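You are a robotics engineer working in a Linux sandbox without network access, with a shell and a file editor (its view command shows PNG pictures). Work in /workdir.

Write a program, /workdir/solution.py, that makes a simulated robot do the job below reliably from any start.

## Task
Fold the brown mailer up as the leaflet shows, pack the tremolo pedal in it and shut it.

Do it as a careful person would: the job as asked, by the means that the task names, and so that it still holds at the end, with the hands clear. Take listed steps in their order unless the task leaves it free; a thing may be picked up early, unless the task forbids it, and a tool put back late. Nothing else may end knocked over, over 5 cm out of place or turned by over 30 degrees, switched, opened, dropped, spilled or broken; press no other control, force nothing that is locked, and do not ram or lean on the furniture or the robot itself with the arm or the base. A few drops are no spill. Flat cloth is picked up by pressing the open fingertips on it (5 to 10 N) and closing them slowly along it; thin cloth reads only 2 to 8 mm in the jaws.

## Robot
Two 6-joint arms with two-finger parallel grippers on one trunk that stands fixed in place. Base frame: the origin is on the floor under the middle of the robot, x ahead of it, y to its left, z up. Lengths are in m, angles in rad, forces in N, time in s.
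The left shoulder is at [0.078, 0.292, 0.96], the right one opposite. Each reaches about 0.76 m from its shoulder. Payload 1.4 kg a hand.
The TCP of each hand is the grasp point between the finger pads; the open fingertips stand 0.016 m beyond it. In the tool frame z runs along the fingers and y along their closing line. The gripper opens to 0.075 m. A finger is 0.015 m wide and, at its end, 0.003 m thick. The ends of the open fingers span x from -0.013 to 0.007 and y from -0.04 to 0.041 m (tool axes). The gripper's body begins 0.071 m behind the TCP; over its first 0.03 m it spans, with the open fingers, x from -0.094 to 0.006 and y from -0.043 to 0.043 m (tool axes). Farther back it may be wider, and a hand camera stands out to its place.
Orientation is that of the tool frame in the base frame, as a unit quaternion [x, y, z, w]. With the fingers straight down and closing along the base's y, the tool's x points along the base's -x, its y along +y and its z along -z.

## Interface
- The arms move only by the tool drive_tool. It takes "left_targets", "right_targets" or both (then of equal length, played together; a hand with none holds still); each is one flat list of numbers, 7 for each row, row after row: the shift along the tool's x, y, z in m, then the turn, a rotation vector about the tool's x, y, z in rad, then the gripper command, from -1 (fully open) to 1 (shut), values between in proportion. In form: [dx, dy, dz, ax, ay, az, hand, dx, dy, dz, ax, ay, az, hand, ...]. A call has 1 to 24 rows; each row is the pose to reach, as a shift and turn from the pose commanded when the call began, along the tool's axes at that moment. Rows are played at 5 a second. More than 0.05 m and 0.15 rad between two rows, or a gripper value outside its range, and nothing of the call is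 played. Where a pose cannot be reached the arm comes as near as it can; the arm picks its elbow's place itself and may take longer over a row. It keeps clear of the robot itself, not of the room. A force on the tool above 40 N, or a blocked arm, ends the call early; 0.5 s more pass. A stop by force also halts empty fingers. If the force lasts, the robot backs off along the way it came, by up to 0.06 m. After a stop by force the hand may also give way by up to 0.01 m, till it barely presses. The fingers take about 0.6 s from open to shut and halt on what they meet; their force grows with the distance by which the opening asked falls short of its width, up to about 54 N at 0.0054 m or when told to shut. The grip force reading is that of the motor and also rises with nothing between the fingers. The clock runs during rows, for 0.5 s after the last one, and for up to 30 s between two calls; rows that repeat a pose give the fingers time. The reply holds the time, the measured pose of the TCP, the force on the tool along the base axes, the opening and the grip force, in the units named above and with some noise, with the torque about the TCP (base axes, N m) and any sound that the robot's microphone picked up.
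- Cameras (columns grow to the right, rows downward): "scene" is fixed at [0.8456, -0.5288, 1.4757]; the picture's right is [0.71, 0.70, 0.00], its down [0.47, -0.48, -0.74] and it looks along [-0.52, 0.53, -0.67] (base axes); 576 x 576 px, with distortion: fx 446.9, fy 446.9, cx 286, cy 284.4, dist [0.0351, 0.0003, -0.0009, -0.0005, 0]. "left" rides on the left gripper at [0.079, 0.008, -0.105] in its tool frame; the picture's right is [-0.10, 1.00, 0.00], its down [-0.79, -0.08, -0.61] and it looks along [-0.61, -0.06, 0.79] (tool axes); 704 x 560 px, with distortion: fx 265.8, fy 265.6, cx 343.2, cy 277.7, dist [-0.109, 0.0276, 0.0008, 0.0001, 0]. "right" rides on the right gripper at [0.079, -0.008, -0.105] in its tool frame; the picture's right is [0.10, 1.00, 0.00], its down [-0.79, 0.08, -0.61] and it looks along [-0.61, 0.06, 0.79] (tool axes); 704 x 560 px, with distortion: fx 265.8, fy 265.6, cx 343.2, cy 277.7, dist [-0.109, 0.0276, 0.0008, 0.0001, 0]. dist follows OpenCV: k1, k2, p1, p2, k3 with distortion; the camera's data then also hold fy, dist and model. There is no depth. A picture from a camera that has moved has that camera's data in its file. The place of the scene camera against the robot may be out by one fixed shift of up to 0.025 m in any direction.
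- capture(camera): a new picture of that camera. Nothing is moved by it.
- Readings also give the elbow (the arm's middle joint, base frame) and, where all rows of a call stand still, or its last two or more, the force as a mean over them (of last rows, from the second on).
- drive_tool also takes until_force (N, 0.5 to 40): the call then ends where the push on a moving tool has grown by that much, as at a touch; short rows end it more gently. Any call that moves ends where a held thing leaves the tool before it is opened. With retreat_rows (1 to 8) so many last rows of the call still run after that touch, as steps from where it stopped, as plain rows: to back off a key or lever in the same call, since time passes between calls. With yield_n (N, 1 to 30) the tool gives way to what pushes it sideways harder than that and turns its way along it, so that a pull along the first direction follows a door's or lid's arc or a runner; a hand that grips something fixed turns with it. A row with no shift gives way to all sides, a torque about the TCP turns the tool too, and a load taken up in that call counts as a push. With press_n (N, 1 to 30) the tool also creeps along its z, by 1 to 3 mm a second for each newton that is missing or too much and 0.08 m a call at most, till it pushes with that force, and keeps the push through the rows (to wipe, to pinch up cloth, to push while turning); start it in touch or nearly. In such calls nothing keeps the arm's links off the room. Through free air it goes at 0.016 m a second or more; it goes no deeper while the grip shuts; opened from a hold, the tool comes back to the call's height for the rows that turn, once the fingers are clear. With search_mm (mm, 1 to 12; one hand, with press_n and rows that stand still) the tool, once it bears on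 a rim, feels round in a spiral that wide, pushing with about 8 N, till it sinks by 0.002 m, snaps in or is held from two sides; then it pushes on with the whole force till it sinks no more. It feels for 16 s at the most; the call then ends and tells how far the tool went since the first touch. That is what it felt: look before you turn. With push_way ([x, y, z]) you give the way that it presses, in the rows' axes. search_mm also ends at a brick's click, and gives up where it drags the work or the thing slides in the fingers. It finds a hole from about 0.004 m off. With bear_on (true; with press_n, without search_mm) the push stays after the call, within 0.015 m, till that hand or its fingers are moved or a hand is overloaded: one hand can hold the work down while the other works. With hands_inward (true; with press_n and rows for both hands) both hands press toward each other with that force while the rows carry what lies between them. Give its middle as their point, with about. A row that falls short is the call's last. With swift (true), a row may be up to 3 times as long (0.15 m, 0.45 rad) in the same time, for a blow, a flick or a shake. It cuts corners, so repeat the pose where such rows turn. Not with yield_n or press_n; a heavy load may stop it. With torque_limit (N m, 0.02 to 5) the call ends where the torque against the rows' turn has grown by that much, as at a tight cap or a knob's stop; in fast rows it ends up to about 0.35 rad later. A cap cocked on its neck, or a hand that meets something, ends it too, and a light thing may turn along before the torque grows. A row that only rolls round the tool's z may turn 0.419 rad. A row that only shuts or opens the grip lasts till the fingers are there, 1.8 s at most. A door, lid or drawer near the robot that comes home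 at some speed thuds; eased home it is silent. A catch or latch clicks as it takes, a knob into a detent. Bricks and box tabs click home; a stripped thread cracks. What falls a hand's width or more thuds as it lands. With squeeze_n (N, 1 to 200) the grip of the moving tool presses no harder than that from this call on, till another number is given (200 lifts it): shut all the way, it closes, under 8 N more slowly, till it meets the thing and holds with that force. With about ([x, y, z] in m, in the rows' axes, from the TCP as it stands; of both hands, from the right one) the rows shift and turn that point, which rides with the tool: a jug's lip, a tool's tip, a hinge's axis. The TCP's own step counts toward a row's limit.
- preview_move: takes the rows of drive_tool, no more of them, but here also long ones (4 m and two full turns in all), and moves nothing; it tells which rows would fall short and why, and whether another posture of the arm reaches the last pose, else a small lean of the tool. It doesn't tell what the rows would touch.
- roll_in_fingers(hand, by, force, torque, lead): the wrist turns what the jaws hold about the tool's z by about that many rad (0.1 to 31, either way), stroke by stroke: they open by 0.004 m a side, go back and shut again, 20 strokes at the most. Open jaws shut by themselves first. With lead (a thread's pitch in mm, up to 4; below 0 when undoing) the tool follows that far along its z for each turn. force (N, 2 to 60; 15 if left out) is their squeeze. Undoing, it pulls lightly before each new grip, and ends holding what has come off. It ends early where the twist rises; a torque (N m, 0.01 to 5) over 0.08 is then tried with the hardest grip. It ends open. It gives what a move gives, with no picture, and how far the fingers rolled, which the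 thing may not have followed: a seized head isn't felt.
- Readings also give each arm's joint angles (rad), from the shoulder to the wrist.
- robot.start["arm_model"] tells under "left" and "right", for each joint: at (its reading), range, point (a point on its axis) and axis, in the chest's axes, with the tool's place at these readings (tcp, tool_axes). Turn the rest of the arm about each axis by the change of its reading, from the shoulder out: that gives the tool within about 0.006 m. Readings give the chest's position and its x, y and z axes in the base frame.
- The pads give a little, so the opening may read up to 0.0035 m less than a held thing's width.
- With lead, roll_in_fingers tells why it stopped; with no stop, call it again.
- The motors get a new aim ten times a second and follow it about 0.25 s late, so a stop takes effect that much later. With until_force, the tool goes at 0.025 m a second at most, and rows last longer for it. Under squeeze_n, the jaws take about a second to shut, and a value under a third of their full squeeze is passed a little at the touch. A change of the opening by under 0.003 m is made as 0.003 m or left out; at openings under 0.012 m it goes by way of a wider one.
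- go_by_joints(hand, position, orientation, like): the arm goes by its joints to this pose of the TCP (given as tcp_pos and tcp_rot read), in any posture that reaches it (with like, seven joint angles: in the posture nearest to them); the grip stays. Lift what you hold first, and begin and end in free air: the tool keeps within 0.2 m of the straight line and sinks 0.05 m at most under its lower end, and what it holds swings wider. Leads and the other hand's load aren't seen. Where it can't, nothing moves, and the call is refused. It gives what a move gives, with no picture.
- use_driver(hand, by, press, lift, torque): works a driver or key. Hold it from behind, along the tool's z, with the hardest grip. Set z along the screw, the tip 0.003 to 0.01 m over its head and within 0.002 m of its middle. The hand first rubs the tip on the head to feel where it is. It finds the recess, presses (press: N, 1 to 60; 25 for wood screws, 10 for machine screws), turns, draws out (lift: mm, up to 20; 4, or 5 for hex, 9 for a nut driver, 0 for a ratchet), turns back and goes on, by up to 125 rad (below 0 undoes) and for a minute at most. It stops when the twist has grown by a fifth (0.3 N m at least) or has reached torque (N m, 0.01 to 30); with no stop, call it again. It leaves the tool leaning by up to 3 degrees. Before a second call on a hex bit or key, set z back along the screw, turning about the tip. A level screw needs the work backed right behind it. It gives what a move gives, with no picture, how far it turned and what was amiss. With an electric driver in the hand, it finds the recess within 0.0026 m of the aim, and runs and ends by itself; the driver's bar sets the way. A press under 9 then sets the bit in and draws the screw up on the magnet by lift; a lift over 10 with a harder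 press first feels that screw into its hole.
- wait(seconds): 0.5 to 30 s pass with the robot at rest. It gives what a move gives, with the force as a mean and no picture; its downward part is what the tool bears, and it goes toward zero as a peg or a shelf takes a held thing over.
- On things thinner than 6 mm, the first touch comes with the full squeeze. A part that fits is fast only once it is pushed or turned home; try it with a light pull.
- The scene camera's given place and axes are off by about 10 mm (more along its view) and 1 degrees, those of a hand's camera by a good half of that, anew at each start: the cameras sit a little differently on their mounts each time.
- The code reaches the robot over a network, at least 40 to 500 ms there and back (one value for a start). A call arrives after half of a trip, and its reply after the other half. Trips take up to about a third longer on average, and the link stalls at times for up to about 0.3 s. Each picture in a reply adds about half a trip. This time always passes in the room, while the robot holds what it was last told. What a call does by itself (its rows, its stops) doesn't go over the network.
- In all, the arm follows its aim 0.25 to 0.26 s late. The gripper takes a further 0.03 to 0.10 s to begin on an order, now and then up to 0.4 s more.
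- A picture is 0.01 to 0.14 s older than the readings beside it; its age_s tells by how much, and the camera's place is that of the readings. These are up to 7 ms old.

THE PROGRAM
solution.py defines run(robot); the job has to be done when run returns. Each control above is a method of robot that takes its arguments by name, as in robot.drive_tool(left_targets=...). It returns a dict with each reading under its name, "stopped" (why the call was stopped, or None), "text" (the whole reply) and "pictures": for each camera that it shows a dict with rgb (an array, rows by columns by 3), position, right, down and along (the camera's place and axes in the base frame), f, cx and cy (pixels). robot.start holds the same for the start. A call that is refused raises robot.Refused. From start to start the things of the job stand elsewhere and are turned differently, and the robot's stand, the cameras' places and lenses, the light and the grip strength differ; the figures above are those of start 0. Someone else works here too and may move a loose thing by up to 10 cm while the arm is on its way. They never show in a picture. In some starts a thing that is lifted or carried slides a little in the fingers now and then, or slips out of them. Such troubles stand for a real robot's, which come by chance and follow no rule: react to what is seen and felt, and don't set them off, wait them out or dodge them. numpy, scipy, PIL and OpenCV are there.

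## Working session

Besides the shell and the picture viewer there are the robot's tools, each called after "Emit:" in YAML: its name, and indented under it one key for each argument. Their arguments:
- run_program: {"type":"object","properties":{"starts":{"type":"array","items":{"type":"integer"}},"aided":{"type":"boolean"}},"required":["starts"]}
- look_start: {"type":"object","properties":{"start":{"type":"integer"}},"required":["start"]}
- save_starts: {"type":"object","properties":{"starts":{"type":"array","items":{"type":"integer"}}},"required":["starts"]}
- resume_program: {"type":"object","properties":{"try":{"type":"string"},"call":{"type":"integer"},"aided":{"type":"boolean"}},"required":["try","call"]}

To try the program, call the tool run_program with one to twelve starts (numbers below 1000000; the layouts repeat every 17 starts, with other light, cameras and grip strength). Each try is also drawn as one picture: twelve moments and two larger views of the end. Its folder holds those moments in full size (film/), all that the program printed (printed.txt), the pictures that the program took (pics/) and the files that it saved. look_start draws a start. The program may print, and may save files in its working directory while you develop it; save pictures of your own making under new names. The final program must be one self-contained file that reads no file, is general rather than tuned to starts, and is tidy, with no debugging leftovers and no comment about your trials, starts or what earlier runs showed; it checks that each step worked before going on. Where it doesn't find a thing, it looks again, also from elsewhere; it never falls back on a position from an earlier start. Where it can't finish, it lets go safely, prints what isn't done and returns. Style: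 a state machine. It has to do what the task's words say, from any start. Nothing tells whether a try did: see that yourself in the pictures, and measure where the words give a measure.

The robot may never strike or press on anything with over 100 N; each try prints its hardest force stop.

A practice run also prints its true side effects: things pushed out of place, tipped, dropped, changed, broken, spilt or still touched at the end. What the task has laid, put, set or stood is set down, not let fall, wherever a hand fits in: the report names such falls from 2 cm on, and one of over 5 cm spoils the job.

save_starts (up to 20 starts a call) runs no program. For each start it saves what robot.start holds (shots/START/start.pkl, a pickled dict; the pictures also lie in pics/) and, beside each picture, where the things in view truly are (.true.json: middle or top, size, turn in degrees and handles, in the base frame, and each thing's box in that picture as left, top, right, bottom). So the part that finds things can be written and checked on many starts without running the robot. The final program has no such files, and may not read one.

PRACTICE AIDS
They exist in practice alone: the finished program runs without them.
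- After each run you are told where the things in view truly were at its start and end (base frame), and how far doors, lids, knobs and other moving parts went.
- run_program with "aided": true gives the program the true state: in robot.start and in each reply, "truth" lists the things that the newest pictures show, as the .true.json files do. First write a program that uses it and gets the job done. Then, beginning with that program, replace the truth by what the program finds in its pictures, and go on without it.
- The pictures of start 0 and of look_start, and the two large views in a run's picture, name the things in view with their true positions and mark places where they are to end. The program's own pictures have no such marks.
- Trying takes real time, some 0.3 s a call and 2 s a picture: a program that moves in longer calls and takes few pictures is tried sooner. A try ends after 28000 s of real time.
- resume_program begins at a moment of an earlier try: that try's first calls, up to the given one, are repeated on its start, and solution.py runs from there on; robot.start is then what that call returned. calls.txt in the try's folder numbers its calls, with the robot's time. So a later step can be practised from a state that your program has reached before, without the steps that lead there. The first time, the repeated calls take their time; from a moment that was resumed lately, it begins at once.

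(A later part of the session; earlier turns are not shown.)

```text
truly, at the end (base frame, m): brown mailer middle [0.413, 0.015, 0.741], turned -98.0 degrees; brown mailer right wall top middle [0.402, -0.064, 0.8], turned to 83.1 degrees (shut 90.0, open 0.0); brown mailer left wall top middle [0.423, 0.095, 0.8], turned to 81.9 degrees (shut 90.0, open 0.0); brown mailer left outer wall middle [0.424, 0.098, 0.771], turned to 89.6 degrees (shut 90.0, open 0.0); brown mailer right outer wall middle [0.401, -0.068, 0.771], turned to 89.6 degrees (shut 90.0, open 0.0); brown mailer left inner wall middle [0.423, 0.091, 0.772], turned to 97.3 degrees (shut 90.0, open 0.0); brown mailer right inner wall middle [0.402, -0.061, 0.772], turned to 96.1 degrees (shut 90.0, open 0.0); brown mailer right lid wing middle [0.404, -0.056, 0.777], turned to 90.5 degrees (shut 90.0, open 0.0); brown mailer lid middle [0.413, 0.015, 0.798], turned to 91.2 degrees (shut 90.0, open 0.0); brown mailer tuck flap middle [0.369, 0.021, 0.77], turned to 88.4 degrees (shut 90.0, open 0.0); brown mailer back wall middle [0.458, 0.009, 0.771], turned to 91.2 degrees (shut 90.0, open 0.0); brown mailer front wall middle [0.366, 0.021, 0.77], turned to 89.2 degrees (shut 90.0, open 0.0); mailer leaflet middle [0.624, 0.351, 0.873], turned -57.0 degrees; green mini plug middle [0.655, -0.027, 0.754], turned -45.0 degrees; green mini plug middle [0.68, -0.052, 0.754], turned -45.0 degrees; yellow mini plug middle [0.704, -0.076, 0.754], turned -45.0 degrees
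truly, parts that move: brown mailer lid turns from 90 (shut) to 0 (open) degrees: -0 at the start, -6.6 to 91.5 on the way, 91.2 at the end; brown mailer tuck flap turns from 90 (shut) to 0 (open) degrees: -0 at the start, -1.2 to 135.6 on the way, 88.4 at the end; brown mailer left lid wing turns from 90 (shut) to 0 (open) degrees: 0 at the start, -9.1 to 134.7 on the way, 90.3 at the end; brown mailer back wall turns from 90 (shut) to 0 (open) degrees: -0 at the start, -0.1 to 147.3 on the way, 91.2 at the end; brown mailer left back ear turns from 90 (shut) to 0 (open) degrees: 0 at the start, -29.3 to 168 on the way, 89.4 at the end; brown mailer right lid wing turns from 90 (shut) to 0 (open) degrees: 0 at the start, -2 to 138.6 on the way, 90.5 at the end; brown mailer right back ear turns from 90 (shut) to 0 (open) degrees: 0 at the start, -29.3 to 163.9 on the way, 89.4 at the end; brown mailer left outer wall turns from 90 (shut) to 0 (open) degrees: -0 at the start, -0.1 to 90.5 on the way, 89.6 at the end
The mailer is folded, packed and shut.

start 123: the program ran to its end; ended at 882 s after 396 calls; force stops 0; side effects: none; picture: runs/099_start123/film.png
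truly, at the start (base frame, m): brown mailer middle [0.359, -0.012, 0.741], turned -40.0 degrees; tremolo pedal middle [0.608, -0.187, 0.756], turned 25.0 degrees; brown mailer inside top [0.361, -0.009, 0.743], turned -40.0 degrees; brown mailer left back ear middle [0.329, 0.108, 0.741], turned to 0.0 degrees (shut 90.0, open 0.0); brown mailer left lid wing middle [0.382, 0.162, 0.741], turned to 0.0 degrees (shut 90.0, open 0.0); brown mailer left outer wall middle [0.272, 0.059, 0.741], turned to -0.0 degrees (shut 90.0, open 0.0); brown mailer left wall top middle [0.247, 0.08, 0.741], turned to -0.0 degrees (shut 90.0, open 0.0); brown mailer left inner wall middle [0.223, 0.1, 0.741], turned to -0.0 degrees (shut 90.0, open 0.0); brown mailer back wall middle [0.407, 0.046, 0.741], turned to -0.0 degrees (shut 90.0, open 0.0); brown mailer lid middle [0.454, 0.103, 0.741], turned to -0.0 degrees (shut 90.0, open 0.0); brown mailer right front ear middle [0.389, -0.133, 0.741], turned to -0.0 degrees (shut 90.0, open 0.0); brown mailer left front ear middle [0.235, -0.006, 0.741], turned to -0.0 degrees (shut 90.0, open 0.0); brown mailer front wall middle [0.311, -0.07, 0.741], turned to 0.0 degrees (shut 90.0, open 0.0); brown mailer tuck flap middle [0.499, 0.157, 0.741], turned to -0.0 degrees (shut 90.0, open 0.0); brown mailer right outer wall middle [0.445, -0.084, 0.741], turned to -0.0 degrees (shut 90.0, open 0.0); brown mailer right wall top middle [0.47, -0.105, 0.741], turned to -0.0 degrees (shut 90.0, open 0.0)
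truly, at the end (base frame, m): brown mailer left wall top middle [0.444, 0.092, 0.8], turned to 81.7 degrees (shut 90.0, open 0.0); brown mailer right wall top middle [0.426, -0.067, 0.8], turned to 81.7 degrees (shut 90.0, open 0.0); brown mailer left outer wall middle [0.444, 0.096, 0.771], turned to 89.6 degrees (shut 90.0, open 0.0); brown mailer left inner wall middle [0.444, 0.089, 0.772], turned to 97.5 degrees (shut 90.0, open 0.0); brown mailer right outer wall middle [0.425, -0.07, 0.771], turned to 89.6 degrees (shut 90.0, open 0.0); brown mailer right inner wall middle [0.426, -0.063, 0.772], turned to 97.5 degrees (shut 90.0, open 0.0); brown mailer right lid wing middle [0.428, -0.059, 0.776], turned to 90.3 degrees (shut 90.0, open 0.0); brown mailer lid middle [0.435, 0.013, 0.797], turned to 91.5 degrees (shut 90.0, open 0.0); brown mailer tuck flap middle [0.391, 0.018, 0.77], turned to 88.1 degrees (shut 90.0, open 0.0); brown mailer back wall middle [0.481, 0.008, 0.771], turned to 91.3 degrees (shut 90.0, open 0.0); brown mailer front wall middle [0.388, 0.018, 0.77], turned to 89.1 degrees (shut 90.0, open 0.0); mailer leaflet middle [0.547, 0.391, 0.873], turned -34.0 degrees; green mini plug middle [0.761, -0.133, 0.754], turned -45.0 degrees; green mini plug middle [0.786, -0.158, 0.754], turned -45.0 degrees; yellow mini plug middle [0.81, -0.182, 0.754], turned -45.0 degrees; yellow mini plug middle [0.836, -0.208, 0.754], turned -45.0 degrees
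truly, parts that move: brown mailer left back ear turns from 90 (shut) to 0 (open) degrees: 0 at the start, -32 to 144.2 on the way, 89.4 at the end; brown mailer left lid wing turns from 90 (shut) to 0 (open) degrees: 0 at the start, -5.8 to 139.3 on the way, 90.5 at the end; brown mailer left outer wall turns from 90 (shut) to 0 (open) degrees: -0 at the start, -0.2 to 90.4 on the way, 89.6 at the end; brown mailer left wall top turns from 90 (shut) to 0 (open) degrees: -0 at the start, -0.3 to 98.8 on the way, 81.7 at the end; brown mailer left inner wall turns from 90 (shut) to 0 (open) degrees: -0 at the start, -0 to 112.2 on the way, 97.5 at the end; brown mailer back wall turns from 90 (shut) to 0 (open) degrees: -0 at the start, -0 to 147.9 on the way, 91.3 at the end; brown mailer lid turns from 90 (shut) to 0 (open) degrees: -0 at the start, -7.8 to 91.5 on the way, 91.5 at the end; brown mailer right front ear turns from 90 (shut) to 0 (open) degrees: -0 at the start, -27.9 to 162.7 on the way, 89.4 at the end
The mailer is folded, packed and shut.

start 124: the program ran to its end; ended at 816 s after 390 calls; force stops 0; side effects: none; picture: runs/099_start124/film.png
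truly, at the start (base frame, m): brown mailer middle [0.411, 0.191, 0.741], turned -114.0 degrees; tremolo pedal middle [0.455, -0.17, 0.756], turned 24.0 degrees; brown mailer inside top [0.415, 0.189, 0.743], turned -114.0 degrees; brown mailer front wall middle [0.342, 0.221, 0.741], turned to 0.0 degrees (shut 90.0, open 0.0); brown mailer left front ear middle [0.384, 0.312, 0.741], turned to -0.0 degrees (shut 90.0, open 0.0); brown mailer right front ear middle [0.303, 0.129, 0.741], turned to -0.0 degrees (shut 90.0, open 0.0); purple mini plug middle [0.594, -0.442, 0.754], turned -90.0 degrees; purple mini plug middle [0.594, -0.478, 0.754], turned -90.0 degrees; red mini plug middle [0.594, -0.408, 0.754], turned -90.0 degrees; blue mini plug middle [0.594, -0.512, 0.754], turned -90.0 degrees; brown mailer left outer wall middle [0.457, 0.294, 0.741], turned to -0.0 degrees (shut 90.0, open 0.0); red mini plug middle [0.594, -0.372, 0.754], turned -90.0 degrees; blue mini plug middle [0.594, -0.548, 0.754], turned -90.0 degrees; brown mailer left wall top middle [0.47, 0.324, 0.741], turned to -0.0 degrees (shut 90.0, open 0.0); yellow mini plug middle [0.594, -0.338, 0.754], turned -90.0 degrees; brown mailer right outer wall middle [0.366, 0.088, 0.741], turned to -0.0 degrees (shut 90.0, open 0.0)
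truly, at the end (base frame, m): brown mailer left wall top middle [0.431, 0.096, 0.8], turned to 82.1 degrees (shut 90.0, open 0.0); brown mailer right wall top middle [0.408, -0.063, 0.8], turned to 81.4 degrees (shut 90.0, open 0.0); brown mailer left outer wall middle [0.431, 0.099, 0.771], turned to 89.6 degrees (shut 90.0, open 0.0); brown mailer left inner wall middle [0.43, 0.092, 0.772], turned to 97.1 degrees (shut 90.0, open 0.0); brown mailer right outer wall middle [0.407, -0.066, 0.771], turned to 89.6 degrees (shut 90.0, open 0.0); brown mailer right inner wall middle [0.408, -0.059, 0.772], turned to 97.8 degrees (shut 90.0, open 0.0); brown mailer right lid wing middle [0.41, -0.055, 0.777], turned to 90.3 degrees (shut 90.0, open 0.0); brown mailer lid middle [0.42, 0.017, 0.798], turned to 91.2 degrees (shut 90.0, open 0.0); brown mailer back wall middle [0.465, 0.01, 0.771], turned to 91.2 degrees (shut 90.0, open 0.0); brown mailer tuck flap middle [0.376, 0.023, 0.77], turned to 88.4 degrees (shut 90.0, open 0.0); brown mailer front wall middle [0.373, 0.023, 0.77], turned to 89.2 degrees (shut 90.0, open 0.0); green mini plug middle [0.594, -0.232, 0.754], turned -90.0 degrees; green mini plug middle [0.594, -0.268, 0.754], turned -90.0 degrees; yellow mini plug middle [0.594, -0.302, 0.754], turned -90.0 degrees; yellow mini plug middle [0.594, -0.338, 0.754], turned -90.0 degrees; red mini plug middle [0.594, -0.372, 0.754], turned -90.0 degrees
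truly, parts that move: brown mailer front wall turns from 90 (shut) to 0 (open) degrees: 0 at the start, 0 to 148.8 on the way, 89.2 at the end; brown mailer left front ear turns from 90 (shut) to 0 (open) degrees: -0 at the start, -36.2 to 162.1 on the way, 89.4 at the end; brown mailer right front ear turns from 90 (shut) to 0 (open) degrees: -0 at the start, -36.2 to 162.3 on the way, 89.4 at the end; brown mailer left outer wall turns from 90 (shut) to 0 (open) degrees: -0 at the start, -0.1 to 90.6 on the way, 89.6 at the end; brown mailer left wall top turns from 90 (shut) to 0 (open) degrees: -0 at the start, -0.5 to 98.8 on the way, 82.1 at the end; brown mailer right outer wall turns from 90 (shut) to 0 (open) degrees: -0 at the start, -0.1 to 90.6 on the way, 89.6 at the end; tremolo rate knob turns from 0 (shut) to 270 (open) degrees: 140 at the start, 140 to 140 on the way, 140 at the end; tremolo footswitch slides from 0 (shut) to 3 (open) mm: -0 at the start, -0 to -0 on the way, -0 at the end
pack pedal: the pedal is not in the hand
The mailer is folded, packed and shut.

start 125: the program ran to its end; ended at 819 s after 367 calls; force stops 0; side effects: none; picture: runs/099_start125/film.png
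truly, at the start (base frame, m): brown mailer middle [0.429, 0.17, 0.741], turned -67.0 degrees; tremolo pedal middle [0.464, -0.172, 0.756], turned 69.0 degrees; brown mailer inside top [0.433, 0.172, 0.743], turned -67.0 degrees; brown mailer left front ear middle [0.322, 0.232, 0.741], turned to -0.0 degrees (shut 90.0, open 0.0); brown mailer left outer wall middle [0.385, 0.273, 0.741], turned to -0.0 degrees (shut 90.0, open 0.0); brown mailer front wall middle [0.36, 0.14, 0.741], turned to 0.0 degrees (shut 90.0, open 0.0); brown mailer left wall top middle [0.372, 0.303, 0.741], turned to -0.0 degrees (shut 90.0, open 0.0); brown mailer left inner wall middle [0.359, 0.332, 0.741], turned to -0.0 degrees (shut 90.0, open 0.0); brown mailer right front ear middle [0.401, 0.049, 0.741], turned to -0.0 degrees (shut 90.0, open 0.0); brown mailer left back ear middle [0.457, 0.291, 0.741], turned to 0.0 degrees (shut 90.0, open 0.0); tremolo footswitch middle [0.472, -0.145, 0.778], slid to -0.0 (shut 0.0, open 0.003); brown mailer back wall middle [0.499, 0.2, 0.741], turned to -0.0 degrees (shut 90.0, open 0.0); tremolo rate knob middle [0.455, -0.196, 0.777], turned to 140.0 degrees (shut 0.0, open 270.0); brown mailer right wall top middle [0.487, 0.037, 0.741], turned to -0.0 degrees (shut 90.0, open 0.0); brown mailer right outer wall middle [0.474, 0.067, 0.741], turned to -0.0 degrees (shut 90.0, open 0.0); brown mailer right inner wall middle [0.5, 0.008, 0.741], turned to -0.0 degrees (shut 90.0, open 0.0)
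truly, at the end (base frame, m): brown mailer left wall top middle [0.445, 0.086, 0.8], turned to 77.2 degrees (shut 90.0, open 0.0); brown mailer right wall top middle [0.422, -0.073, 0.8], turned to 81.0 degrees (shut 90.0, open 0.0); brown mailer left outer wall middle [0.445, 0.089, 0.771], turned to 89.7 degrees (shut 90.0, open 0.0); brown mailer right outer wall middle [0.422, -0.076, 0.771], turned to 89.6 degrees (shut 90.0, open 0.0); brown mailer left inner wall middle [0.444, 0.082, 0.773], turned to 102.0 degrees (shut 90.0, open 0.0); brown mailer right inner wall middle [0.423, -0.069, 0.772], turned to 98.2 degrees (shut 90.0, open 0.0); brown mailer right lid wing middle [0.425, -0.065, 0.777], turned to 90.3 degrees (shut 90.0, open 0.0); brown mailer lid middle [0.434, 0.007, 0.798], turned to 91.0 degrees (shut 90.0, open 0.0); brown mailer tuck flap middle [0.39, 0.013, 0.771], turned to 88.6 degrees (shut 90.0, open 0.0); brown mailer back wall middle [0.479, 0.0, 0.771], turned to 91.2 degrees (shut 90.0, open 0.0); brown mailer front wall middle [0.387, 0.013, 0.77], turned to 89.2 degrees (shut 90.0, open 0.0); green mini plug middle [0.594, -0.232, 0.754], turned -90.0 degrees; green mini plug middle [0.594, -0.268, 0.754], turned -90.0 degrees; yellow mini plug middle [0.594, -0.302, 0.754], turned -90.0 degrees; yellow mini plug middle [0.594, -0.338, 0.754], turned -90.0 degrees; red mini plug middle [0.594, -0.372, 0.754], turned -90.0 degrees
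truly, parts that move: brown mailer left front ear turns from 90 (shut) to 0 (open) degrees: -0 at the start, -28.8 to 147.2 on the way, 89.4 at the end; brown mailer left outer wall turns from 90 (shut) to 0 (open) degrees: -0 at the start, -0.2 to 90.4 on the way, 89.7 at the end; brown mailer front wall turns from 90 (shut) to 0 (open) degrees: 0 at the start, 0 to 147.2 on the way, 89.2 at the end; brown mailer left wall top turns from 90 (shut) to 0 (open) degrees: -0 at the start, -0.4 to 79.2 on the way, 77.2 at the end; brown mailer left inner wall turns from 90 (shut) to 0 (open) degrees: -0 at the start, -0 to 112.8 on the way, 102 at the end; brown mailer right front ear turns from 90 (shut) to 0 (open) degrees: -0 at the start, -28.8 to 162.9 on the way, 89.4 at the end; brown mailer left back ear turns from 90 (shut) to 0 (open) degrees: 0 at the start, -34.8 to 98.6 on the way, 89.4 at the end; tremolo footswitch slides from 0 (shut) to 3 (open) mm: -0 at the start, -0 to -0 on the way, -0 at the end
The mailer is folded, packed and shut.

start 126: the program ran to its end; ended at 765 s after 355 calls; force stops 0; side effects: none; picture: runs/099_start126/film.png
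truly, at the start (base frame, m): brown mailer middle [0.315, 0.035, 0.741], turned -56.0 degrees; tremolo pedal middle [0.574, -0.06, 0.756], turned -6.0 degrees; brown mailer inside top [0.318, 0.037, 0.743], turned -56.0 degrees; brown mailer right front ear middle [0.308, -0.089, 0.741], turned to -0.0 degrees (shut 90.0, open 0.0); brown mailer right outer wall middle [0.377, -0.059, 0.741], turned to -0.0 degrees (shut 90.0, open 0.0); brown mailer right wall top middle [0.395, -0.086, 0.741], turned to -0.0 degrees (shut 90.0, open 0.0); brown mailer right inner wall middle [0.412, -0.112, 0.741], turned to -0.0 degrees (shut 90.0, open 0.0); brown mailer front wall middle [0.252, -0.006, 0.741], turned to 0.0 degrees (shut 90.0, open 0.0); brown mailer left back ear middle [0.321, 0.159, 0.741], turned to 0.0 degrees (shut 90.0, open 0.0); brown mailer left outer wall middle [0.252, 0.129, 0.741], turned to -0.0 degrees (shut 90.0, open 0.0); brown mailer left wall top middle [0.235, 0.156, 0.741], turned to -0.0 degrees (shut 90.0, open 0.0); brown mailer back wall middle [0.378, 0.077, 0.741], turned to -0.0 degrees (shut 90.0, open 0.0); brown mailer right back ear middle [0.431, -0.007, 0.741], turned to 0.0 degrees (shut 90.0, open 0.0); brown mailer left lid wing middle [0.388, 0.195, 0.741], turned to 0.0 degrees (shut 90.0, open 0.0); brown mailer left inner wall middle [0.217, 0.182, 0.741], turned to -0.0 degrees (shut 90.0, open 0.0); brown mailer left front ear middle [0.198, 0.078, 0.741], turned to -0.0 degrees (shut 90.0, open 0.0)
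truly, at the end (base frame, m): brown mailer middle [0.424, 0.019, 0.741], turned -94.0 degrees; brown mailer left wall top middle [0.429, 0.099, 0.8], turned to 82.3 degrees (shut 90.0, open 0.0); brown mailer right wall top middle [0.419, -0.061, 0.8], turned to 81.9 degrees (shut 90.0, open 0.0); brown mailer left outer wall middle [0.43, 0.102, 0.771], turned to 89.6 degrees (shut 90.0, open 0.0); brown mailer left inner wall middle [0.429, 0.095, 0.772], turned to 96.9 degrees (shut 90.0, open 0.0); brown mailer left front ear middle [0.403, 0.1, 0.769], turned to 89.4 degrees (shut 90.0, open 0.0); brown mailer right outer wall middle [0.419, -0.065, 0.771], turned to 89.6 degrees (shut 90.0, open 0.0); brown mailer right inner wall middle [0.42, -0.058, 0.772], turned to 97.4 degrees (shut 90.0, open 0.0); brown mailer right lid wing middle [0.421, -0.053, 0.777], turned to 90.0 degrees (shut 90.0, open 0.0); brown mailer lid middle [0.425, 0.019, 0.797], turned to 91.4 degrees (shut 90.0, open 0.0); brown mailer tuck flap middle [0.38, 0.021, 0.77], turned to 88.2 degrees (shut 90.0, open 0.0); brown mailer back wall middle [0.47, 0.016, 0.771], turned to 91.3 degrees (shut 90.0, open 0.0); brown mailer front wall middle [0.377, 0.022, 0.77], turned to 89.1 degrees (shut 90.0, open 0.0); mailer leaflet middle [0.595, 0.409, 0.873], turned -42.0 degrees; green mini plug middle [0.726, -0.098, 0.754], turned -45.0 degrees; green mini plug middle [0.751, -0.123, 0.754], turned -45.0 degrees
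truly, parts that move: brown mailer right front ear turns from 90 (shut) to 0 (open) degrees: -0 at the start, -32.9 to 162.7 on the way, 89.4 at the end; brown mailer right outer wall turns from 90 (shut) to 0 (open) degrees: -0 at the start, -0.1 to 90.5 on the way, 89.6 at the end; brown mailer right wall top turns from 90 (shut) to 0 (open) degrees: -0 at the start, -0.6 to 98.9 on the way, 81.9 at the end; brown mailer right inner wall turns from 90 (shut) to 0 (open) degrees: -0 at the start, -0 to 112.7 on the way, 97.4 at the end; brown mailer front wall turns from 90 (shut) to 0 (open) degrees: 0 at the start, 0 to 148 on the way, 89.1 at the end; brown mailer left back ear turns from 90 (shut) to 0 (open) degrees: 0 at the start, -34.2 to 167.5 on the way, 89.4 at the end; brown mailer left outer wall turns from 90 (shut) to 0 (open) degrees: -0 at the start, -0.1 to 90.5 on the way, 89.6 at the end; brown mailer left wall top turns from 90 (shut) to 0 (open) degrees: -0 at the start, -0.5 to 98.2 on the way, 82.3 at the end
The mailer is folded, packed and shut.

start 127: the program ran to its end; ended at 1079 s after 531 calls; force stops 0; side effects: none; picture: runs/099_start127/film.png
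truly, at the start (base frame, m): brown mailer middle [0.331, 0.025, 0.741], turned -62.0 degrees; tremolo pedal middle [0.61, -0.123, 0.756], turned 150.0 degrees; brown mailer inside top [0.335, 0.027, 0.743], turned -62.0 degrees; brown mailer left outer wall middle [0.278, 0.124, 0.741], turned to -0.0 degrees (shut 90.0, open 0.0); brown mailer left back ear middle [0.349, 0.148, 0.741], turned to 0.0 degrees (shut 90.0, open 0.0); brown mailer left wall top middle [0.262, 0.152, 0.741], turned to -0.0 degrees (shut 90.0, open 0.0); brown mailer right inner wall middle [0.415, -0.13, 0.741], turned to -0.0 degrees (shut 90.0, open 0.0); brown mailer left inner wall middle [0.247, 0.18, 0.741], turned to -0.0 degrees (shut 90.0, open 0.0); brown mailer right front ear middle [0.314, -0.098, 0.741], turned to -0.0 degrees (shut 90.0, open 0.0); brown mailer right wall top middle [0.4, -0.102, 0.741], turned to -0.0 degrees (shut 90.0, open 0.0); brown mailer back wall middle [0.398, 0.061, 0.741], turned to -0.0 degrees (shut 90.0, open 0.0); brown mailer left front ear middle [0.219, 0.078, 0.741], turned to -0.0 degrees (shut 90.0, open 0.0); brown mailer right outer wall middle [0.385, -0.074, 0.741], turned to -0.0 degrees (shut 90.0, open 0.0); brown mailer left lid wing middle [0.418, 0.178, 0.741], turned to 0.0 degrees (shut 90.0, open 0.0); brown mailer front wall middle [0.265, -0.011, 0.741], turned to 0.0 degrees (shut 90.0, open 0.0); brown mailer lid middle [0.463, 0.096, 0.741], turned to -0.0 degrees (shut 90.0, open 0.0)
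truly, at the end (base frame, m): brown mailer right wall top middle [0.421, -0.058, 0.8], turned to 82.3 degrees (shut 90.0, open 0.0); brown mailer left wall top middle [0.433, 0.102, 0.8], turned to 79.7 degrees (shut 90.0, open 0.0); brown mailer left outer wall middle [0.433, 0.106, 0.771], turned to 89.6 degrees (shut 90.0, open 0.0); brown mailer right outer wall middle [0.421, -0.061, 0.771], turned to 89.6 degrees (shut 90.0, open 0.0); brown mailer left inner wall middle [0.432, 0.099, 0.773], turned to 99.5 degrees (shut 90.0, open 0.0); brown mailer right inner wall middle [0.421, -0.054, 0.772], turned to 97.0 degrees (shut 90.0, open 0.0); brown mailer right lid wing middle [0.423, -0.049, 0.777], turned to 90.3 degrees (shut 90.0, open 0.0); brown mailer lid middle [0.427, 0.022, 0.798], turned to 91.2 degrees (shut 90.0, open 0.0); brown mailer tuck flap middle [0.383, 0.026, 0.77], turned to 88.4 degrees (shut 90.0, open 0.0); brown mailer back wall middle [0.473, 0.019, 0.771], turned to 91.3 degrees (shut 90.0, open 0.0); brown mailer front wall middle [0.38, 0.026, 0.77], turned to 89.1 degrees (shut 90.0, open 0.0); mailer leaflet middle [0.685, 0.311, 0.873], turned -29.0 degrees; green mini plug middle [0.726, -0.098, 0.754], turned -45.0 degrees; green mini plug middle [0.751, -0.123, 0.754], turned -45.0 degrees; yellow mini plug middle [0.775, -0.147, 0.754], turned -45.0 degrees; yellow mini plug middle [0.8, -0.173, 0.754], turned -45.0 degrees
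truly, parts that move: brown mailer left outer wall turns from 90 (shut) to 0 (open) degrees: -0 at the start, -0.1 to 90.5 on the way, 89.6 at the end; brown mailer left back ear turns from 90 (shut) to 0 (open) degrees: 0 at the start, -32.4 to 164 on the way, 89.4 at the end; brown mailer left wall top turns from 90 (shut) to 0 (open) degrees: -0 at the start, -0.4 to 98.8 on the way, 79.7 at the end; brown mailer right inner wall turns from 90 (shut) to 0 (open) degrees: -0 at the start, -0 to 111.8 on the way, 97 at the end; brown mailer left inner wall turns from 90 (shut) to 0 (open) degrees: -0 at the start, -0 to 111.8 on the way, 99.5 at the end; brown mailer right front ear turns from 90 (shut) to 0 (open) degrees: -0 at the start, -35.1 to 163.1 on the way, 89.4 at the end; brown mailer right wall top turns from 90 (shut) to 0 (open) degrees: -0 at the start, -0.7 to 98.7 on the way, 82.3 at the end; brown mailer back wall turns from 90 (shut) to 0 (open) degrees: -0 at the start, -0 to 148 on the way, 91.3 at the end
place blank: the blank would not slide into place
The mailer is folded, packed and shut.

start 128: the program ran to its end; ended at 743 s after 350 calls; force stops 0; side effects: none; picture: runs/099_start128/film.png
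truly, at the start (base frame, m): brown mailer middle [0.331, 0.143, 0.741], turned -40.0 degrees; tremolo pedal middle [0.581, -0.036, 0.756], turned -118.0 degrees; brown mailer inside top [0.333, 0.146, 0.743], turned -40.0 degrees; brown mailer back wall middle [0.379, 0.201, 0.741], turned to -0.0 degrees (shut 90.0, open 0.0); brown mailer left back ear middle [0.301, 0.264, 0.741], turned to 0.0 degrees (shut 90.0, open 0.0); brown mailer left outer wall middle [0.244, 0.215, 0.741], turned to -0.0 degrees (shut 90.0, open 0.0); brown mailer left lid wing middle [0.355, 0.317, 0.741], turned to 0.0 degrees (shut 90.0, open 0.0); brown mailer lid middle [0.426, 0.257, 0.741], turned to -0.0 degrees (shut 90.0, open 0.0); brown mailer left wall top middle [0.219, 0.236, 0.741], turned to -0.0 degrees (shut 90.0, open 0.0); brown mailer front wall middle [0.282, 0.085, 0.741], turned to 0.0 degrees (shut 90.0, open 0.0); brown mailer left front ear middle [0.206, 0.15, 0.741], turned to -0.0 degrees (shut 90.0, open 0.0); brown mailer left inner wall middle [0.195, 0.256, 0.741], turned to -0.0 degrees (shut 90.0, open 0.0); brown mailer right back ear middle [0.455, 0.135, 0.741], turned to 0.0 degrees (shut 90.0, open 0.0); brown mailer right lid wing middle [0.497, 0.198, 0.741], turned to 0.0 degrees (shut 90.0, open 0.0); brown mailer tuck flap middle [0.471, 0.311, 0.741], turned to -0.0 degrees (shut 90.0, open 0.0); brown mailer right outer wall middle [0.417, 0.071, 0.741], turned to -0.0 degrees (shut 90.0, open 0.0)
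truly, at the end (base frame, m): brown mailer left wall top middle [0.428, 0.09, 0.8], turned to 79.8 degrees (shut 90.0, open 0.0); brown mailer right wall top middle [0.406, -0.069, 0.8], turned to 80.2 degrees (shut 90.0, open 0.0); brown mailer left outer wall middle [0.429, 0.093, 0.771], turned to 89.6 degrees (shut 90.0, open 0.0); brown mailer left inner wall middle [0.428, 0.086, 0.773], turned to 99.3 degrees (shut 90.0, open 0.0); brown mailer right outer wall middle [0.405, -0.072, 0.771], turned to 89.6 degrees (shut 90.0, open 0.0); brown mailer right inner wall middle [0.406, -0.065, 0.772], turned to 98.9 degrees (shut 90.0, open 0.0); brown mailer right lid wing middle [0.408, -0.061, 0.776], turned to 89.9 degrees (shut 90.0, open 0.0); brown mailer lid middle [0.417, 0.01, 0.797], turned to 91.5 degrees (shut 90.0, open 0.0); brown mailer tuck flap middle [0.374, 0.017, 0.77], turned to 88.1 degrees (shut 90.0, open 0.0); brown mailer back wall middle [0.462, 0.004, 0.771], turned to 91.3 degrees (shut 90.0, open 0.0); brown mailer front wall middle [0.371, 0.017, 0.77], turned to 89.1 degrees (shut 90.0, open 0.0); mailer leaflet middle [0.714, 0.357, 0.873], turned -32.0 degrees; green mini plug middle [0.726, -0.027, 0.754], turned -45.0 degrees; green mini plug middle [0.751, -0.052, 0.754], turned -45.0 degrees; yellow mini plug middle [0.775, -0.076, 0.754], turned -45.0 degrees; green synth cable middle [0.817, 0.039, 0.751]
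truly, parts that move: brown mailer back wall turns from 90 (shut) to 0 (open) degrees: -0 at the start, -0 to 148 on the way, 91.3 at the end; brown mailer left back ear turns from 90 (shut) to 0 (open) degrees: 0 at the start, -32.5 to 167.5 on the way, 89.4 at the end; brown mailer left outer wall turns from 90 (shut) to 0 (open) degrees: -0 at the start, -0.1 to 90.5 on the way, 89.6 at the end; brown mailer left lid wing turns from 90 (shut) to 0 (open) degrees: 0 at the start, -8.2 to 136.2 on the way, 90.4 at the end; brown mailer lid turns from 90 (shut) to 0 (open) degrees: -0 at the start, -7 to 91.5 on the way, 91.5 at the end; brown mailer left wall top turns from 90 (shut) to 0 (open) degrees: -0 at the start, -0.4 to 92.5 on the way, 79.8 at the end; brown mailer front wall turns from 90 (shut) to 0 (open) degrees: 0 at the start, 0 to 147.1 on the way, 89.1 at the end; brown mailer left front ear turns from 90 (shut) to 0 (open) degrees: -0 at the start, -28.4 to 163 on the way, 89.4 at the end
The mailer is folded, packed and shut.

start 129: the program ran to its end; ended at 815 s after 384 calls; force stops 0; side effects: none; picture: runs/099_start129/film.png
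truly, at the start (base frame, m): brown mailer middle [0.306, 0.101, 0.741], turned -16.0 degrees; tremolo pedal middle [0.53, -0.048, 0.756], turned 173.0 degrees; brown mailer inside top [0.307, 0.105, 0.743], turned -16.0 degrees; brown mailer lid middle [0.347, 0.245, 0.741], turned to -0.0 degrees (shut 90.0, open 0.0); brown mailer back wall middle [0.327, 0.174, 0.741], turned to -0.0 degrees (shut 90.0, open 0.0); brown mailer left lid wing middle [0.257, 0.27, 0.741], turned to 0.0 degrees (shut 90.0, open 0.0); brown mailer tuck flap middle [0.365, 0.312, 0.741], turned to -0.0 degrees (shut 90.0, open 0.0); brown mailer left back ear middle [0.23, 0.199, 0.741], turned to 0.0 degrees (shut 90.0, open 0.0); brown mailer right lid wing middle [0.436, 0.22, 0.741], turned to 0.0 degrees (shut 90.0, open 0.0); brown mailer right back ear middle [0.422, 0.145, 0.741], turned to 0.0 degrees (shut 90.0, open 0.0); brown mailer left outer wall middle [0.198, 0.131, 0.741], turned to -0.0 degrees (shut 90.0, open 0.0); brown mailer left wall top middle [0.167, 0.14, 0.741], turned to -0.0 degrees (shut 90.0, open 0.0); brown mailer right outer wall middle [0.415, 0.071, 0.741], turned to -0.0 degrees (shut 90.0, open 0.0); brown mailer left inner wall middle [0.136, 0.149, 0.741], turned to -0.0 degrees (shut 90.0, open 0.0); brown mailer front wall middle [0.286, 0.029, 0.741], turned to 0.0 degrees (shut 90.0, open 0.0); brown mailer right wall top middle [0.446, 0.062, 0.741], turned to -0.0 degrees (shut 90.0, open 0.0)
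truly, at the end (base frame, m): brown mailer middle [0.424, 0.015, 0.741], turned -98.0 degrees; brown mailer left wall top middle [0.435, 0.095, 0.8], turned to 81.6 degrees (shut 90.0, open 0.0); brown mailer right wall top middle [0.413, -0.064, 0.8], turned to 83.7 degrees (shut 90.0, open 0.0); brown mailer left outer wall middle [0.435, 0.098, 0.771], turned to 89.6 degrees (shut 90.0, open 0.0); brown mailer left lid wing middle [0.435, 0.086, 0.777], turned to 90.4 degrees (shut 90.0, open 0.0); brown mailer left inner wall middle [0.434, 0.091, 0.772], turned to 97.6 degrees (shut 90.0, open 0.0); brown mailer right outer wall middle [0.413, -0.067, 0.771], turned to 89.5 degrees (shut 90.0, open 0.0); brown mailer right lid wing middle [0.416, -0.056, 0.777], turned to 90.2 degrees (shut 90.0, open 0.0); brown mailer right inner wall middle [0.414, -0.06, 0.772], turned to 95.6 degrees (shut 90.0, open 0.0); brown mailer lid middle [0.424, 0.015, 0.798], turned to 90.5 degrees (shut 90.0, open 0.0); brown mailer back wall middle [0.469, 0.009, 0.771], turned to 91.2 degrees (shut 90.0, open 0.0); brown mailer tuck flap middle [0.38, 0.021, 0.771], turned to 89.1 degrees (shut 90.0, open 0.0); brown mailer front wall middle [0.378, 0.022, 0.77], turned to 89.2 degrees (shut 90.0, open 0.0); mailer leaflet middle [0.623, 0.351, 0.873], turned -43.0 degrees; green mini plug middle [0.69, -0.062, 0.754], turned -45.0 degrees; green mini plug middle [0.716, -0.088, 0.754], turned -45.0 degrees
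truly, parts that move: brown mailer lid turns from 90 (shut) to 0 (open) degrees: -0 at the start, -7 to 91.5 on the way, 90.5 at the end; brown mailer back wall turns from 90 (shut) to 0 (open) degrees: -0 at the start, -0 to 147.8 on the way, 91.2 at the end; brown mailer left lid wing turns from 90 (shut) to 0 (open) degrees: 0 at the start, -8.1 to 136.6 on the way, 90.4 at the end; brown mailer tuck flap turns from 90 (shut) to 0 (open) degrees: -0 at the start, -1.4 to 135.2 on the way, 89.1 at the end; brown mailer left back ear turns from 90 (shut) to 0 (open) degrees: 0 at the start, -31.6 to 167.2 on the way, 89.4 at the end; brown mailer right lid wing turns from 90 (shut) to 0 (open) degrees: 0 at the start, -3.4 to 137.6 on the way, 90.2 at the end; brown mailer right back ear turns from 90 (shut) to 0 (open) degrees: 0 at the start, -31.6 to 170.1 on the way, 89.4 at the end; brown mailer left outer wall turns from 90 (shut) to 0 (open) degrees: -0 at the start, -0.1 to 90.5 on the way, 89.6 at the end
The mailer is folded, packed and shut.

start 130: the program ran to its end; ended at 774 s after 363 calls; force stops 0; side effects: none; picture: runs/099_start130/film.png
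truly, at the start (base frame, m): brown mailer middle [0.332, 0.119, 0.741], turned -58.0 degrees; tremolo pedal middle [0.581, -0.078, 0.756], turned -48.0 degrees; brown mailer inside top [0.335, 0.121, 0.743], turned -58.0 degrees; brown mailer left back ear middle [0.342, 0.243, 0.741], turned to 0.0 degrees (shut 90.0, open 0.0); brown mailer left outer wall middle [0.273, 0.214, 0.741], turned to -0.0 degrees (shut 90.0, open 0.0); brown mailer back wall middle [0.396, 0.159, 0.741], turned to -0.0 degrees (shut 90.0, open 0.0); brown mailer left wall top middle [0.255, 0.242, 0.741], turned to -0.0 degrees (shut 90.0, open 0.0); brown mailer left lid wing middle [0.41, 0.276, 0.741], turned to 0.0 degrees (shut 90.0, open 0.0); brown mailer left inner wall middle [0.239, 0.268, 0.741], turned to -0.0 degrees (shut 90.0, open 0.0); brown mailer lid middle [0.459, 0.198, 0.741], turned to -0.0 degrees (shut 90.0, open 0.0); brown mailer left front ear middle [0.216, 0.164, 0.741], turned to -0.0 degrees (shut 90.0, open 0.0); brown mailer front wall middle [0.268, 0.079, 0.741], turned to 0.0 degrees (shut 90.0, open 0.0); brown mailer right back ear middle [0.448, 0.073, 0.741], turned to 0.0 degrees (shut 90.0, open 0.0); brown mailer tuck flap middle [0.518, 0.235, 0.741], turned to -0.0 degrees (shut 90.0, open 0.0); brown mailer right lid wing middle [0.508, 0.119, 0.741], turned to 0.0 degrees (shut 90.0, open 0.0); brown mailer right outer wall middle [0.392, 0.023, 0.741], turned to -0.0 degrees (shut 90.0, open 0.0)
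truly, at the end (base frame, m): brown mailer middle [0.425, 0.023, 0.741], turned -94.0 degrees; brown mailer left wall top middle [0.431, 0.103, 0.8], turned to 84.5 degrees (shut 90.0, open 0.0); brown mailer right wall top middle [0.419, -0.057, 0.8], turned to 82.1 degrees (shut 90.0, open 0.0); brown mailer left outer wall middle [0.432, 0.107, 0.771], turned to 89.5 degrees (shut 90.0, open 0.0); brown mailer right outer wall middle [0.419, -0.06, 0.771], turned to 89.6 degrees (shut 90.0, open 0.0); brown mailer left inner wall middle [0.431, 0.1, 0.772], turned to 94.7 degrees (shut 90.0, open 0.0); brown mailer left lid wing middle [0.432, 0.095, 0.776], turned to 90.3 degrees (shut 90.0, open 0.0); brown mailer right inner wall middle [0.42, -0.053, 0.772], turned to 97.1 degrees (shut 90.0, open 0.0); brown mailer right lid wing middle [0.422, -0.049, 0.776], turned to 90.3 degrees (shut 90.0, open 0.0); brown mailer lid middle [0.426, 0.023, 0.797], turned to 91.5 degrees (shut 90.0, open 0.0); brown mailer back wall middle [0.471, 0.02, 0.771], turned to 91.3 degrees (shut 90.0, open 0.0); brown mailer tuck flap middle [0.382, 0.027, 0.77], turned to 88.1 degrees (shut 90.0, open 0.0); brown mailer front wall middle [0.379, 0.027, 0.77], turned to 89.1 degrees (shut 90.0, open 0.0); mailer leaflet middle [0.528, 0.499, 0.873], turned -38.0 degrees; green mini plug middle [0.726, -0.027, 0.754], turned -45.0 degrees; green mini plug middle [0.751, -0.052, 0.754], turned -45.0 degrees
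truly, parts that move: brown mailer left back ear turns from 90 (shut) to 0 (open) degrees: 0 at the start, -28.1 to 168.1 on the way, 89.4 at the end; brown mailer left outer wall turns from 90 (shut) to 0 (open) degrees: -0 at the start, -0.1 to 90.6 on the way, 89.5 at the end; brown mailer back wall turns from 90 (shut) to 0 (open) degrees: -0 at the start, -0 to 147 on the way, 91.3 at the end; brown mailer left wall top turns from 90 (shut) to 0 (open) degrees: -0 at the start, -0.5 to 98.7 on the way, 84.5 at the end; brown mailer left lid wing turns from 90 (shut) to 0 (open) degrees: 0 at the start, -8.4 to 136.3 on the way, 90.3 at the end; brown mailer left inner wall turns from 90 (shut) to 0 (open) degrees: -0 at the start, -0 to 112.2 on the way, 94.7 at the end; brown mailer lid turns from 90 (shut) to 0 (open) degrees: -0 at the start, -7.4 to 91.5 on the way, 91.5 at the end; brown mailer left front ear turns from 90 (shut) to 0 (open) degrees: -0 at the start, -27.9 to 163.5 on the way, 89.4 at the end
clear pedal: the pedal is no longer where it was seen
The mailer is folded, packed and shut.

start 131: the program ran to its end; ended at 221 s after 150 calls; force stops 0; side effects: none; picture: runs/099_start131/film.png
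truly, at the start (base frame, m): brown mailer middle [0.301, 0.073, 0.741], turned -9.0 degrees; tremolo pedal middle [0.565, -0.128, 0.756], turned 162.0 degrees; brown mailer inside top [0.301, 0.077, 0.743], turned -9.0 degrees; brown mailer back wall middle [0.313, 0.148, 0.741], turned to -0.0 degrees (shut 90.0, open 0.0); brown mailer lid middle [0.325, 0.221, 0.741], turned to -0.0 degrees (shut 90.0, open 0.0); brown mailer left back ear middle [0.214, 0.162, 0.741], turned to 0.0 degrees (shut 90.0, open 0.0); brown mailer right back ear middle [0.411, 0.13, 0.741], turned to 0.0 degrees (shut 90.0, open 0.0); brown mailer left lid wing middle [0.233, 0.235, 0.741], turned to 0.0 degrees (shut 90.0, open 0.0); brown mailer right lid wing middle [0.416, 0.206, 0.741], turned to 0.0 degrees (shut 90.0, open 0.0); brown mailer left outer wall middle [0.19, 0.091, 0.741], turned to -0.0 degrees (shut 90.0, open 0.0); brown mailer right outer wall middle [0.412, 0.055, 0.741], turned to -0.0 degrees (shut 90.0, open 0.0); brown mailer tuck flap middle [0.336, 0.29, 0.741], turned to -0.0 degrees (shut 90.0, open 0.0); brown mailer front wall middle [0.289, -0.001, 0.741], turned to 0.0 degrees (shut 90.0, open 0.0); brown mailer left wall top middle [0.158, 0.097, 0.741], turned to -0.0 degrees (shut 90.0, open 0.0); brown mailer right wall top middle [0.444, 0.05, 0.741], turned to -0.0 degrees (shut 90.0, open 0.0); brown mailer left front ear middle [0.19, 0.016, 0.741], turned to -0.0 degrees (shut 90.0, open 0.0)
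truly, at the end (base frame, m): brown mailer middle [0.301, 0.073, 0.741], turned -9.0 degrees; tremolo pedal middle [0.565, -0.128, 0.756], turned 162.0 degrees; brown mailer inside top [0.301, 0.077, 0.743], turned -9.0 degrees; brown mailer lid middle [0.325, 0.221, 0.741], turned to -0.0 degrees (shut 90.0, open 0.0); brown mailer right lid wing middle [0.416, 0.206, 0.741], turned to 0.0 degrees (shut 90.0, open 0.0); brown mailer tuck flap middle [0.336, 0.29, 0.741], turned to -0.0 degrees (shut 90.0, open 0.0); tremolo footswitch middle [0.537, -0.121, 0.778], slid to -0.0 (shut 0.0, open 0.003); brown mailer back wall middle [0.313, 0.148, 0.741], turned to -0.0 degrees (shut 90.0, open 0.0); brown mailer right back ear middle [0.411, 0.13, 0.741], turned to 0.0 degrees (shut 90.0, open 0.0); brown mailer right front ear middle [0.387, -0.016, 0.741], turned to -0.0 degrees (shut 90.0, open 0.0); brown mailer left lid wing middle [0.233, 0.235, 0.741], turned to 0.0 degrees (shut 90.0, open 0.0); tremolo rate knob middle [0.589, -0.136, 0.777], turned to 140.0 degrees (shut 0.0, open 270.0); brown mailer left back ear middle [0.214, 0.162, 0.741], turned to 0.0 degrees (shut 90.0, open 0.0); brown mailer right wall top middle [0.444, 0.05, 0.741], turned to -0.0 degrees (shut 90.0, open 0.0); brown mailer front wall middle [0.289, -0.001, 0.741], turned to 0.0 degrees (shut 90.0, open 0.0); brown mailer right inner wall middle [0.475, 0.045, 0.741], turned to -0.0 degrees (shut 90.0, open 0.0)
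truly, parts that move: brown mailer back wall turns from 90 (shut) to 0 (open) degrees: -0 at the start, -0 to -0 on the way, -0 at the end; brown mailer lid turns from 90 (shut) to 0 (open) degrees: -0 at the start, -0 to -0 on the way, -0 at the end; brown mailer left back ear turns from 90 (shut) to 0 (open) degrees: 0 at the start, 0 to 0 on the way, 0 at the end; brown mailer right back ear turns from 90 (shut) to 0 (open) degrees: 0 at the start, 0 to 0 on the way, 0 at the end; brown mailer left lid wing turns from 90 (shut) to 0 (open) degrees: 0 at the start, 0 to 0 on the way, 0 at the end; brown mailer right lid wing turns from 90 (shut) to 0 (open) degrees: 0 at the start, 0 to 0 on the way, 0 at the end; brown mailer left outer wall turns from 90 (shut) to 0 (open) degrees: -0 at the start, -0 to -0 on the way, -0 at the end; brown mailer right outer wall turns from 90 (shut) to 0 (open) degrees: -0 at the start, -0 to -0 on the way, -0 at the end
survey: the flat mailer was not seen well enough
full survey: the flat mailer was not seen well enough
full survey: the flat mailer was not seen well enough
full survey: the flat mailer was not seen well enough
full survey: the flat mailer was not seen well enough
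Not done: full survey, clear pedal, place blank, measure, open way, back wall, start front wall, front wall, right ears, right side up, right side locked, change hands, left ears, left side up, left side locked, free box, pack pedal, left wing, free box again, right wing, tuck, lid
```

View /workdir/runs/099_start121/film.png

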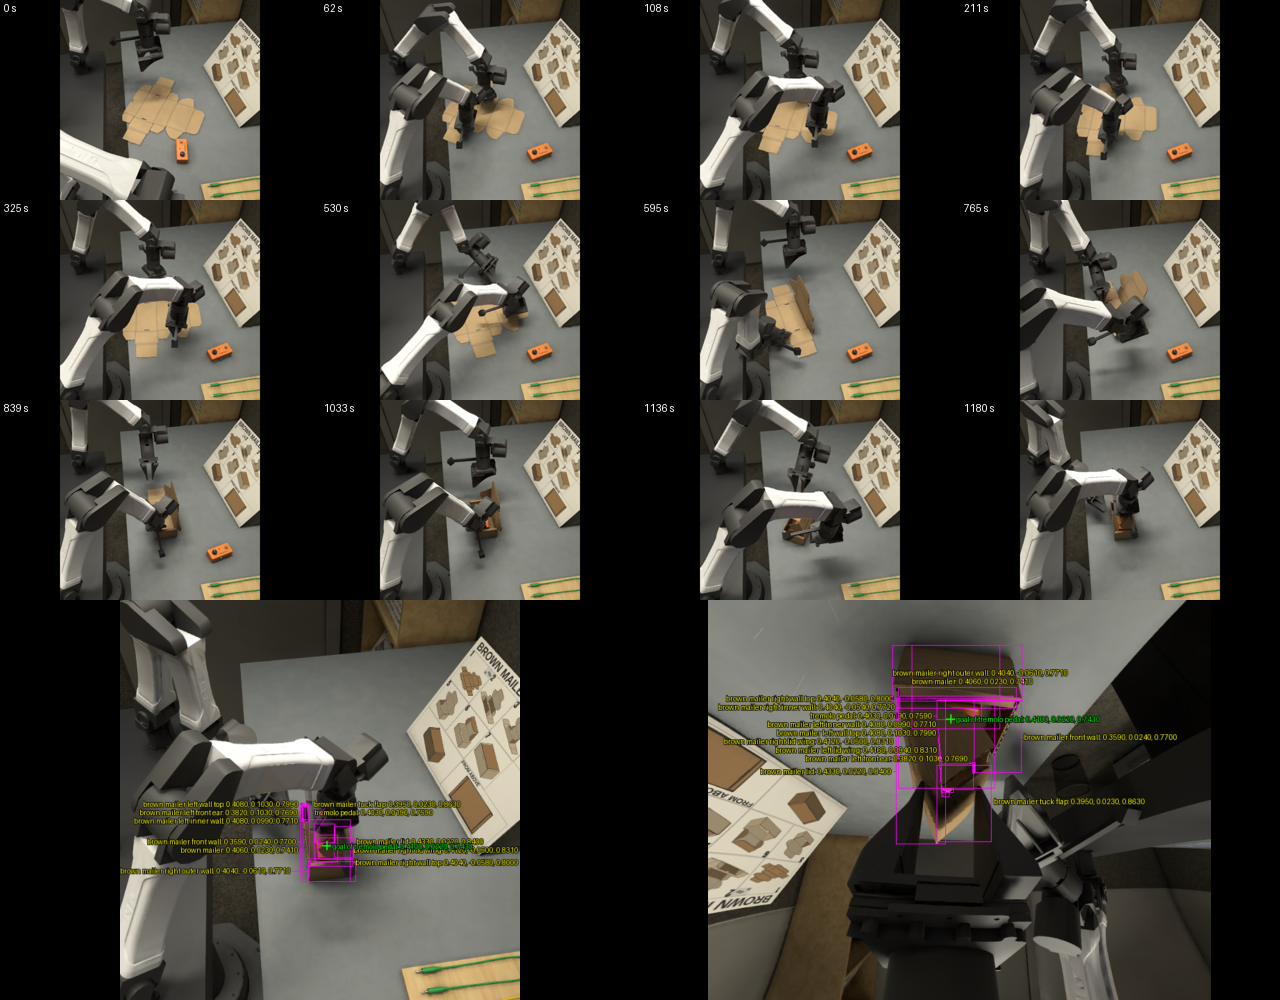

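```bash
cd /workdir; ls runs/099_start131/pics | grep png | head -24 | tr '\n' ' '; python3 - <<'E'
from PIL import Image
import glob,numpy as np
fs=sorted(glob.glob('/workdir/runs/099_start131/pics/*.png'))[3:12]
ims=[Image.open(f).convert('RGB').resize((470,373)) for f in fs]
W=Image.new('RGB',(470*3,373*3))
for i,im in enumerate(ims): W.paste(im,(470*(i%3),373*(i//3)))
W.save('/workdir/tmp/a131.png'); print(fs)
E
tail -60 runs/099_start121/calls.txt | cut -c1-200
```

```text
000_left.png 000_right.png 000_scene.png 002_left.png 003_right.png 005_scene.png 007_left.png 008_right.png 011_left.png 012_right.png 015_left.png 016_right.png 024_left.png 025_right.png 026_scene.png 028_left.png 029_right.png 032_left.png 033_right.png 036_left.png 037_right.png 039_left.png 040_right.png 043_left.png ['/workdir/runs/099_start131/pics/002_left.png', '/workdir/runs/099_start131/pics/003_right.png', '/workdir/runs/099_start131/pics/005_scene.png', '/workdir/runs/099_start131/pics/007_left.png', '/workdir/runs/099_start131/pics/008_right.png', '/workdir/runs/099_start131/pics/011_left.png', '/workdir/runs/099_start131/pics/012_right.png', '/workdir/runs/099_start131/pics/015_left.png', '/workdir/runs/099_start131/pics/016_right.png']
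509 1033.5 s capture
510 1036.7 s drive_tool
511 1038.3 s drive_tool
512 1042.1 s drive_tool
513 1042.3 s capture
514 1042.7 s capture
515 1047.8 s drive_tool
516 1050.2 s drive_tool
517 1053.2 s drive_tool
518 1053.5 s capture
519 1053.8 s capture
520 1060.4 s drive_tool
521 1065.1 s drive_tool
522 1070.9 s drive_tool
523 1073.5 s drive_tool
524 1073.7 s capture
525 1074.1 s capture
526 1080.3 s drive_tool
527 1082.3 s drive_tool
528 1085.4 s drive_tool
529 1088.9 s drive_tool
530 1091.5 s drive_tool
531 1096.8 s drive_tool
532 1099.2 s drive_tool
533 1100.8 s drive_tool
534 1105.6 s drive_tool
535 1107.2 s drive_tool
536 1109.4 s drive_tool
537 1111.3 s drive_tool
538 1113.5 s drive_tool
539 1115.5 s drive_tool
540 1116.4 s drive_tool
541 1118.8 s drive_tool
542 1119.8 s drive_tool
543 1123.0 s drive_tool
544 1127.0 s drive_tool
545 1129.0 s drive_tool
546 1129.2 s capture
547 1129.6 s capture
548 1135.7 s drive_tool
549 1138.0 s drive_tool
550 1140.9 s drive_tool
551 1141.1 s capture
552 1141.4 s capture
553 1144.1 s drive_tool
554 1147.9 s drive_tool
555 1148.1 s capture
556 1148.5 s capture
557 1152.3 s drive_tool
558 1157.8 s drive_tool
559 1163.2 s drive_tool
560 1165.6 s drive_tool
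561 1167.1 s drive_tool
562 1171.4 s drive_tool
563 1172.5 s drive_tool
564 1174.1 s drive_tool
565 1175.2 s drive_tool
566 1176.8 s drive_tool
567 1178.0 s drive_tool
568 1179.7 s drive_tool
```

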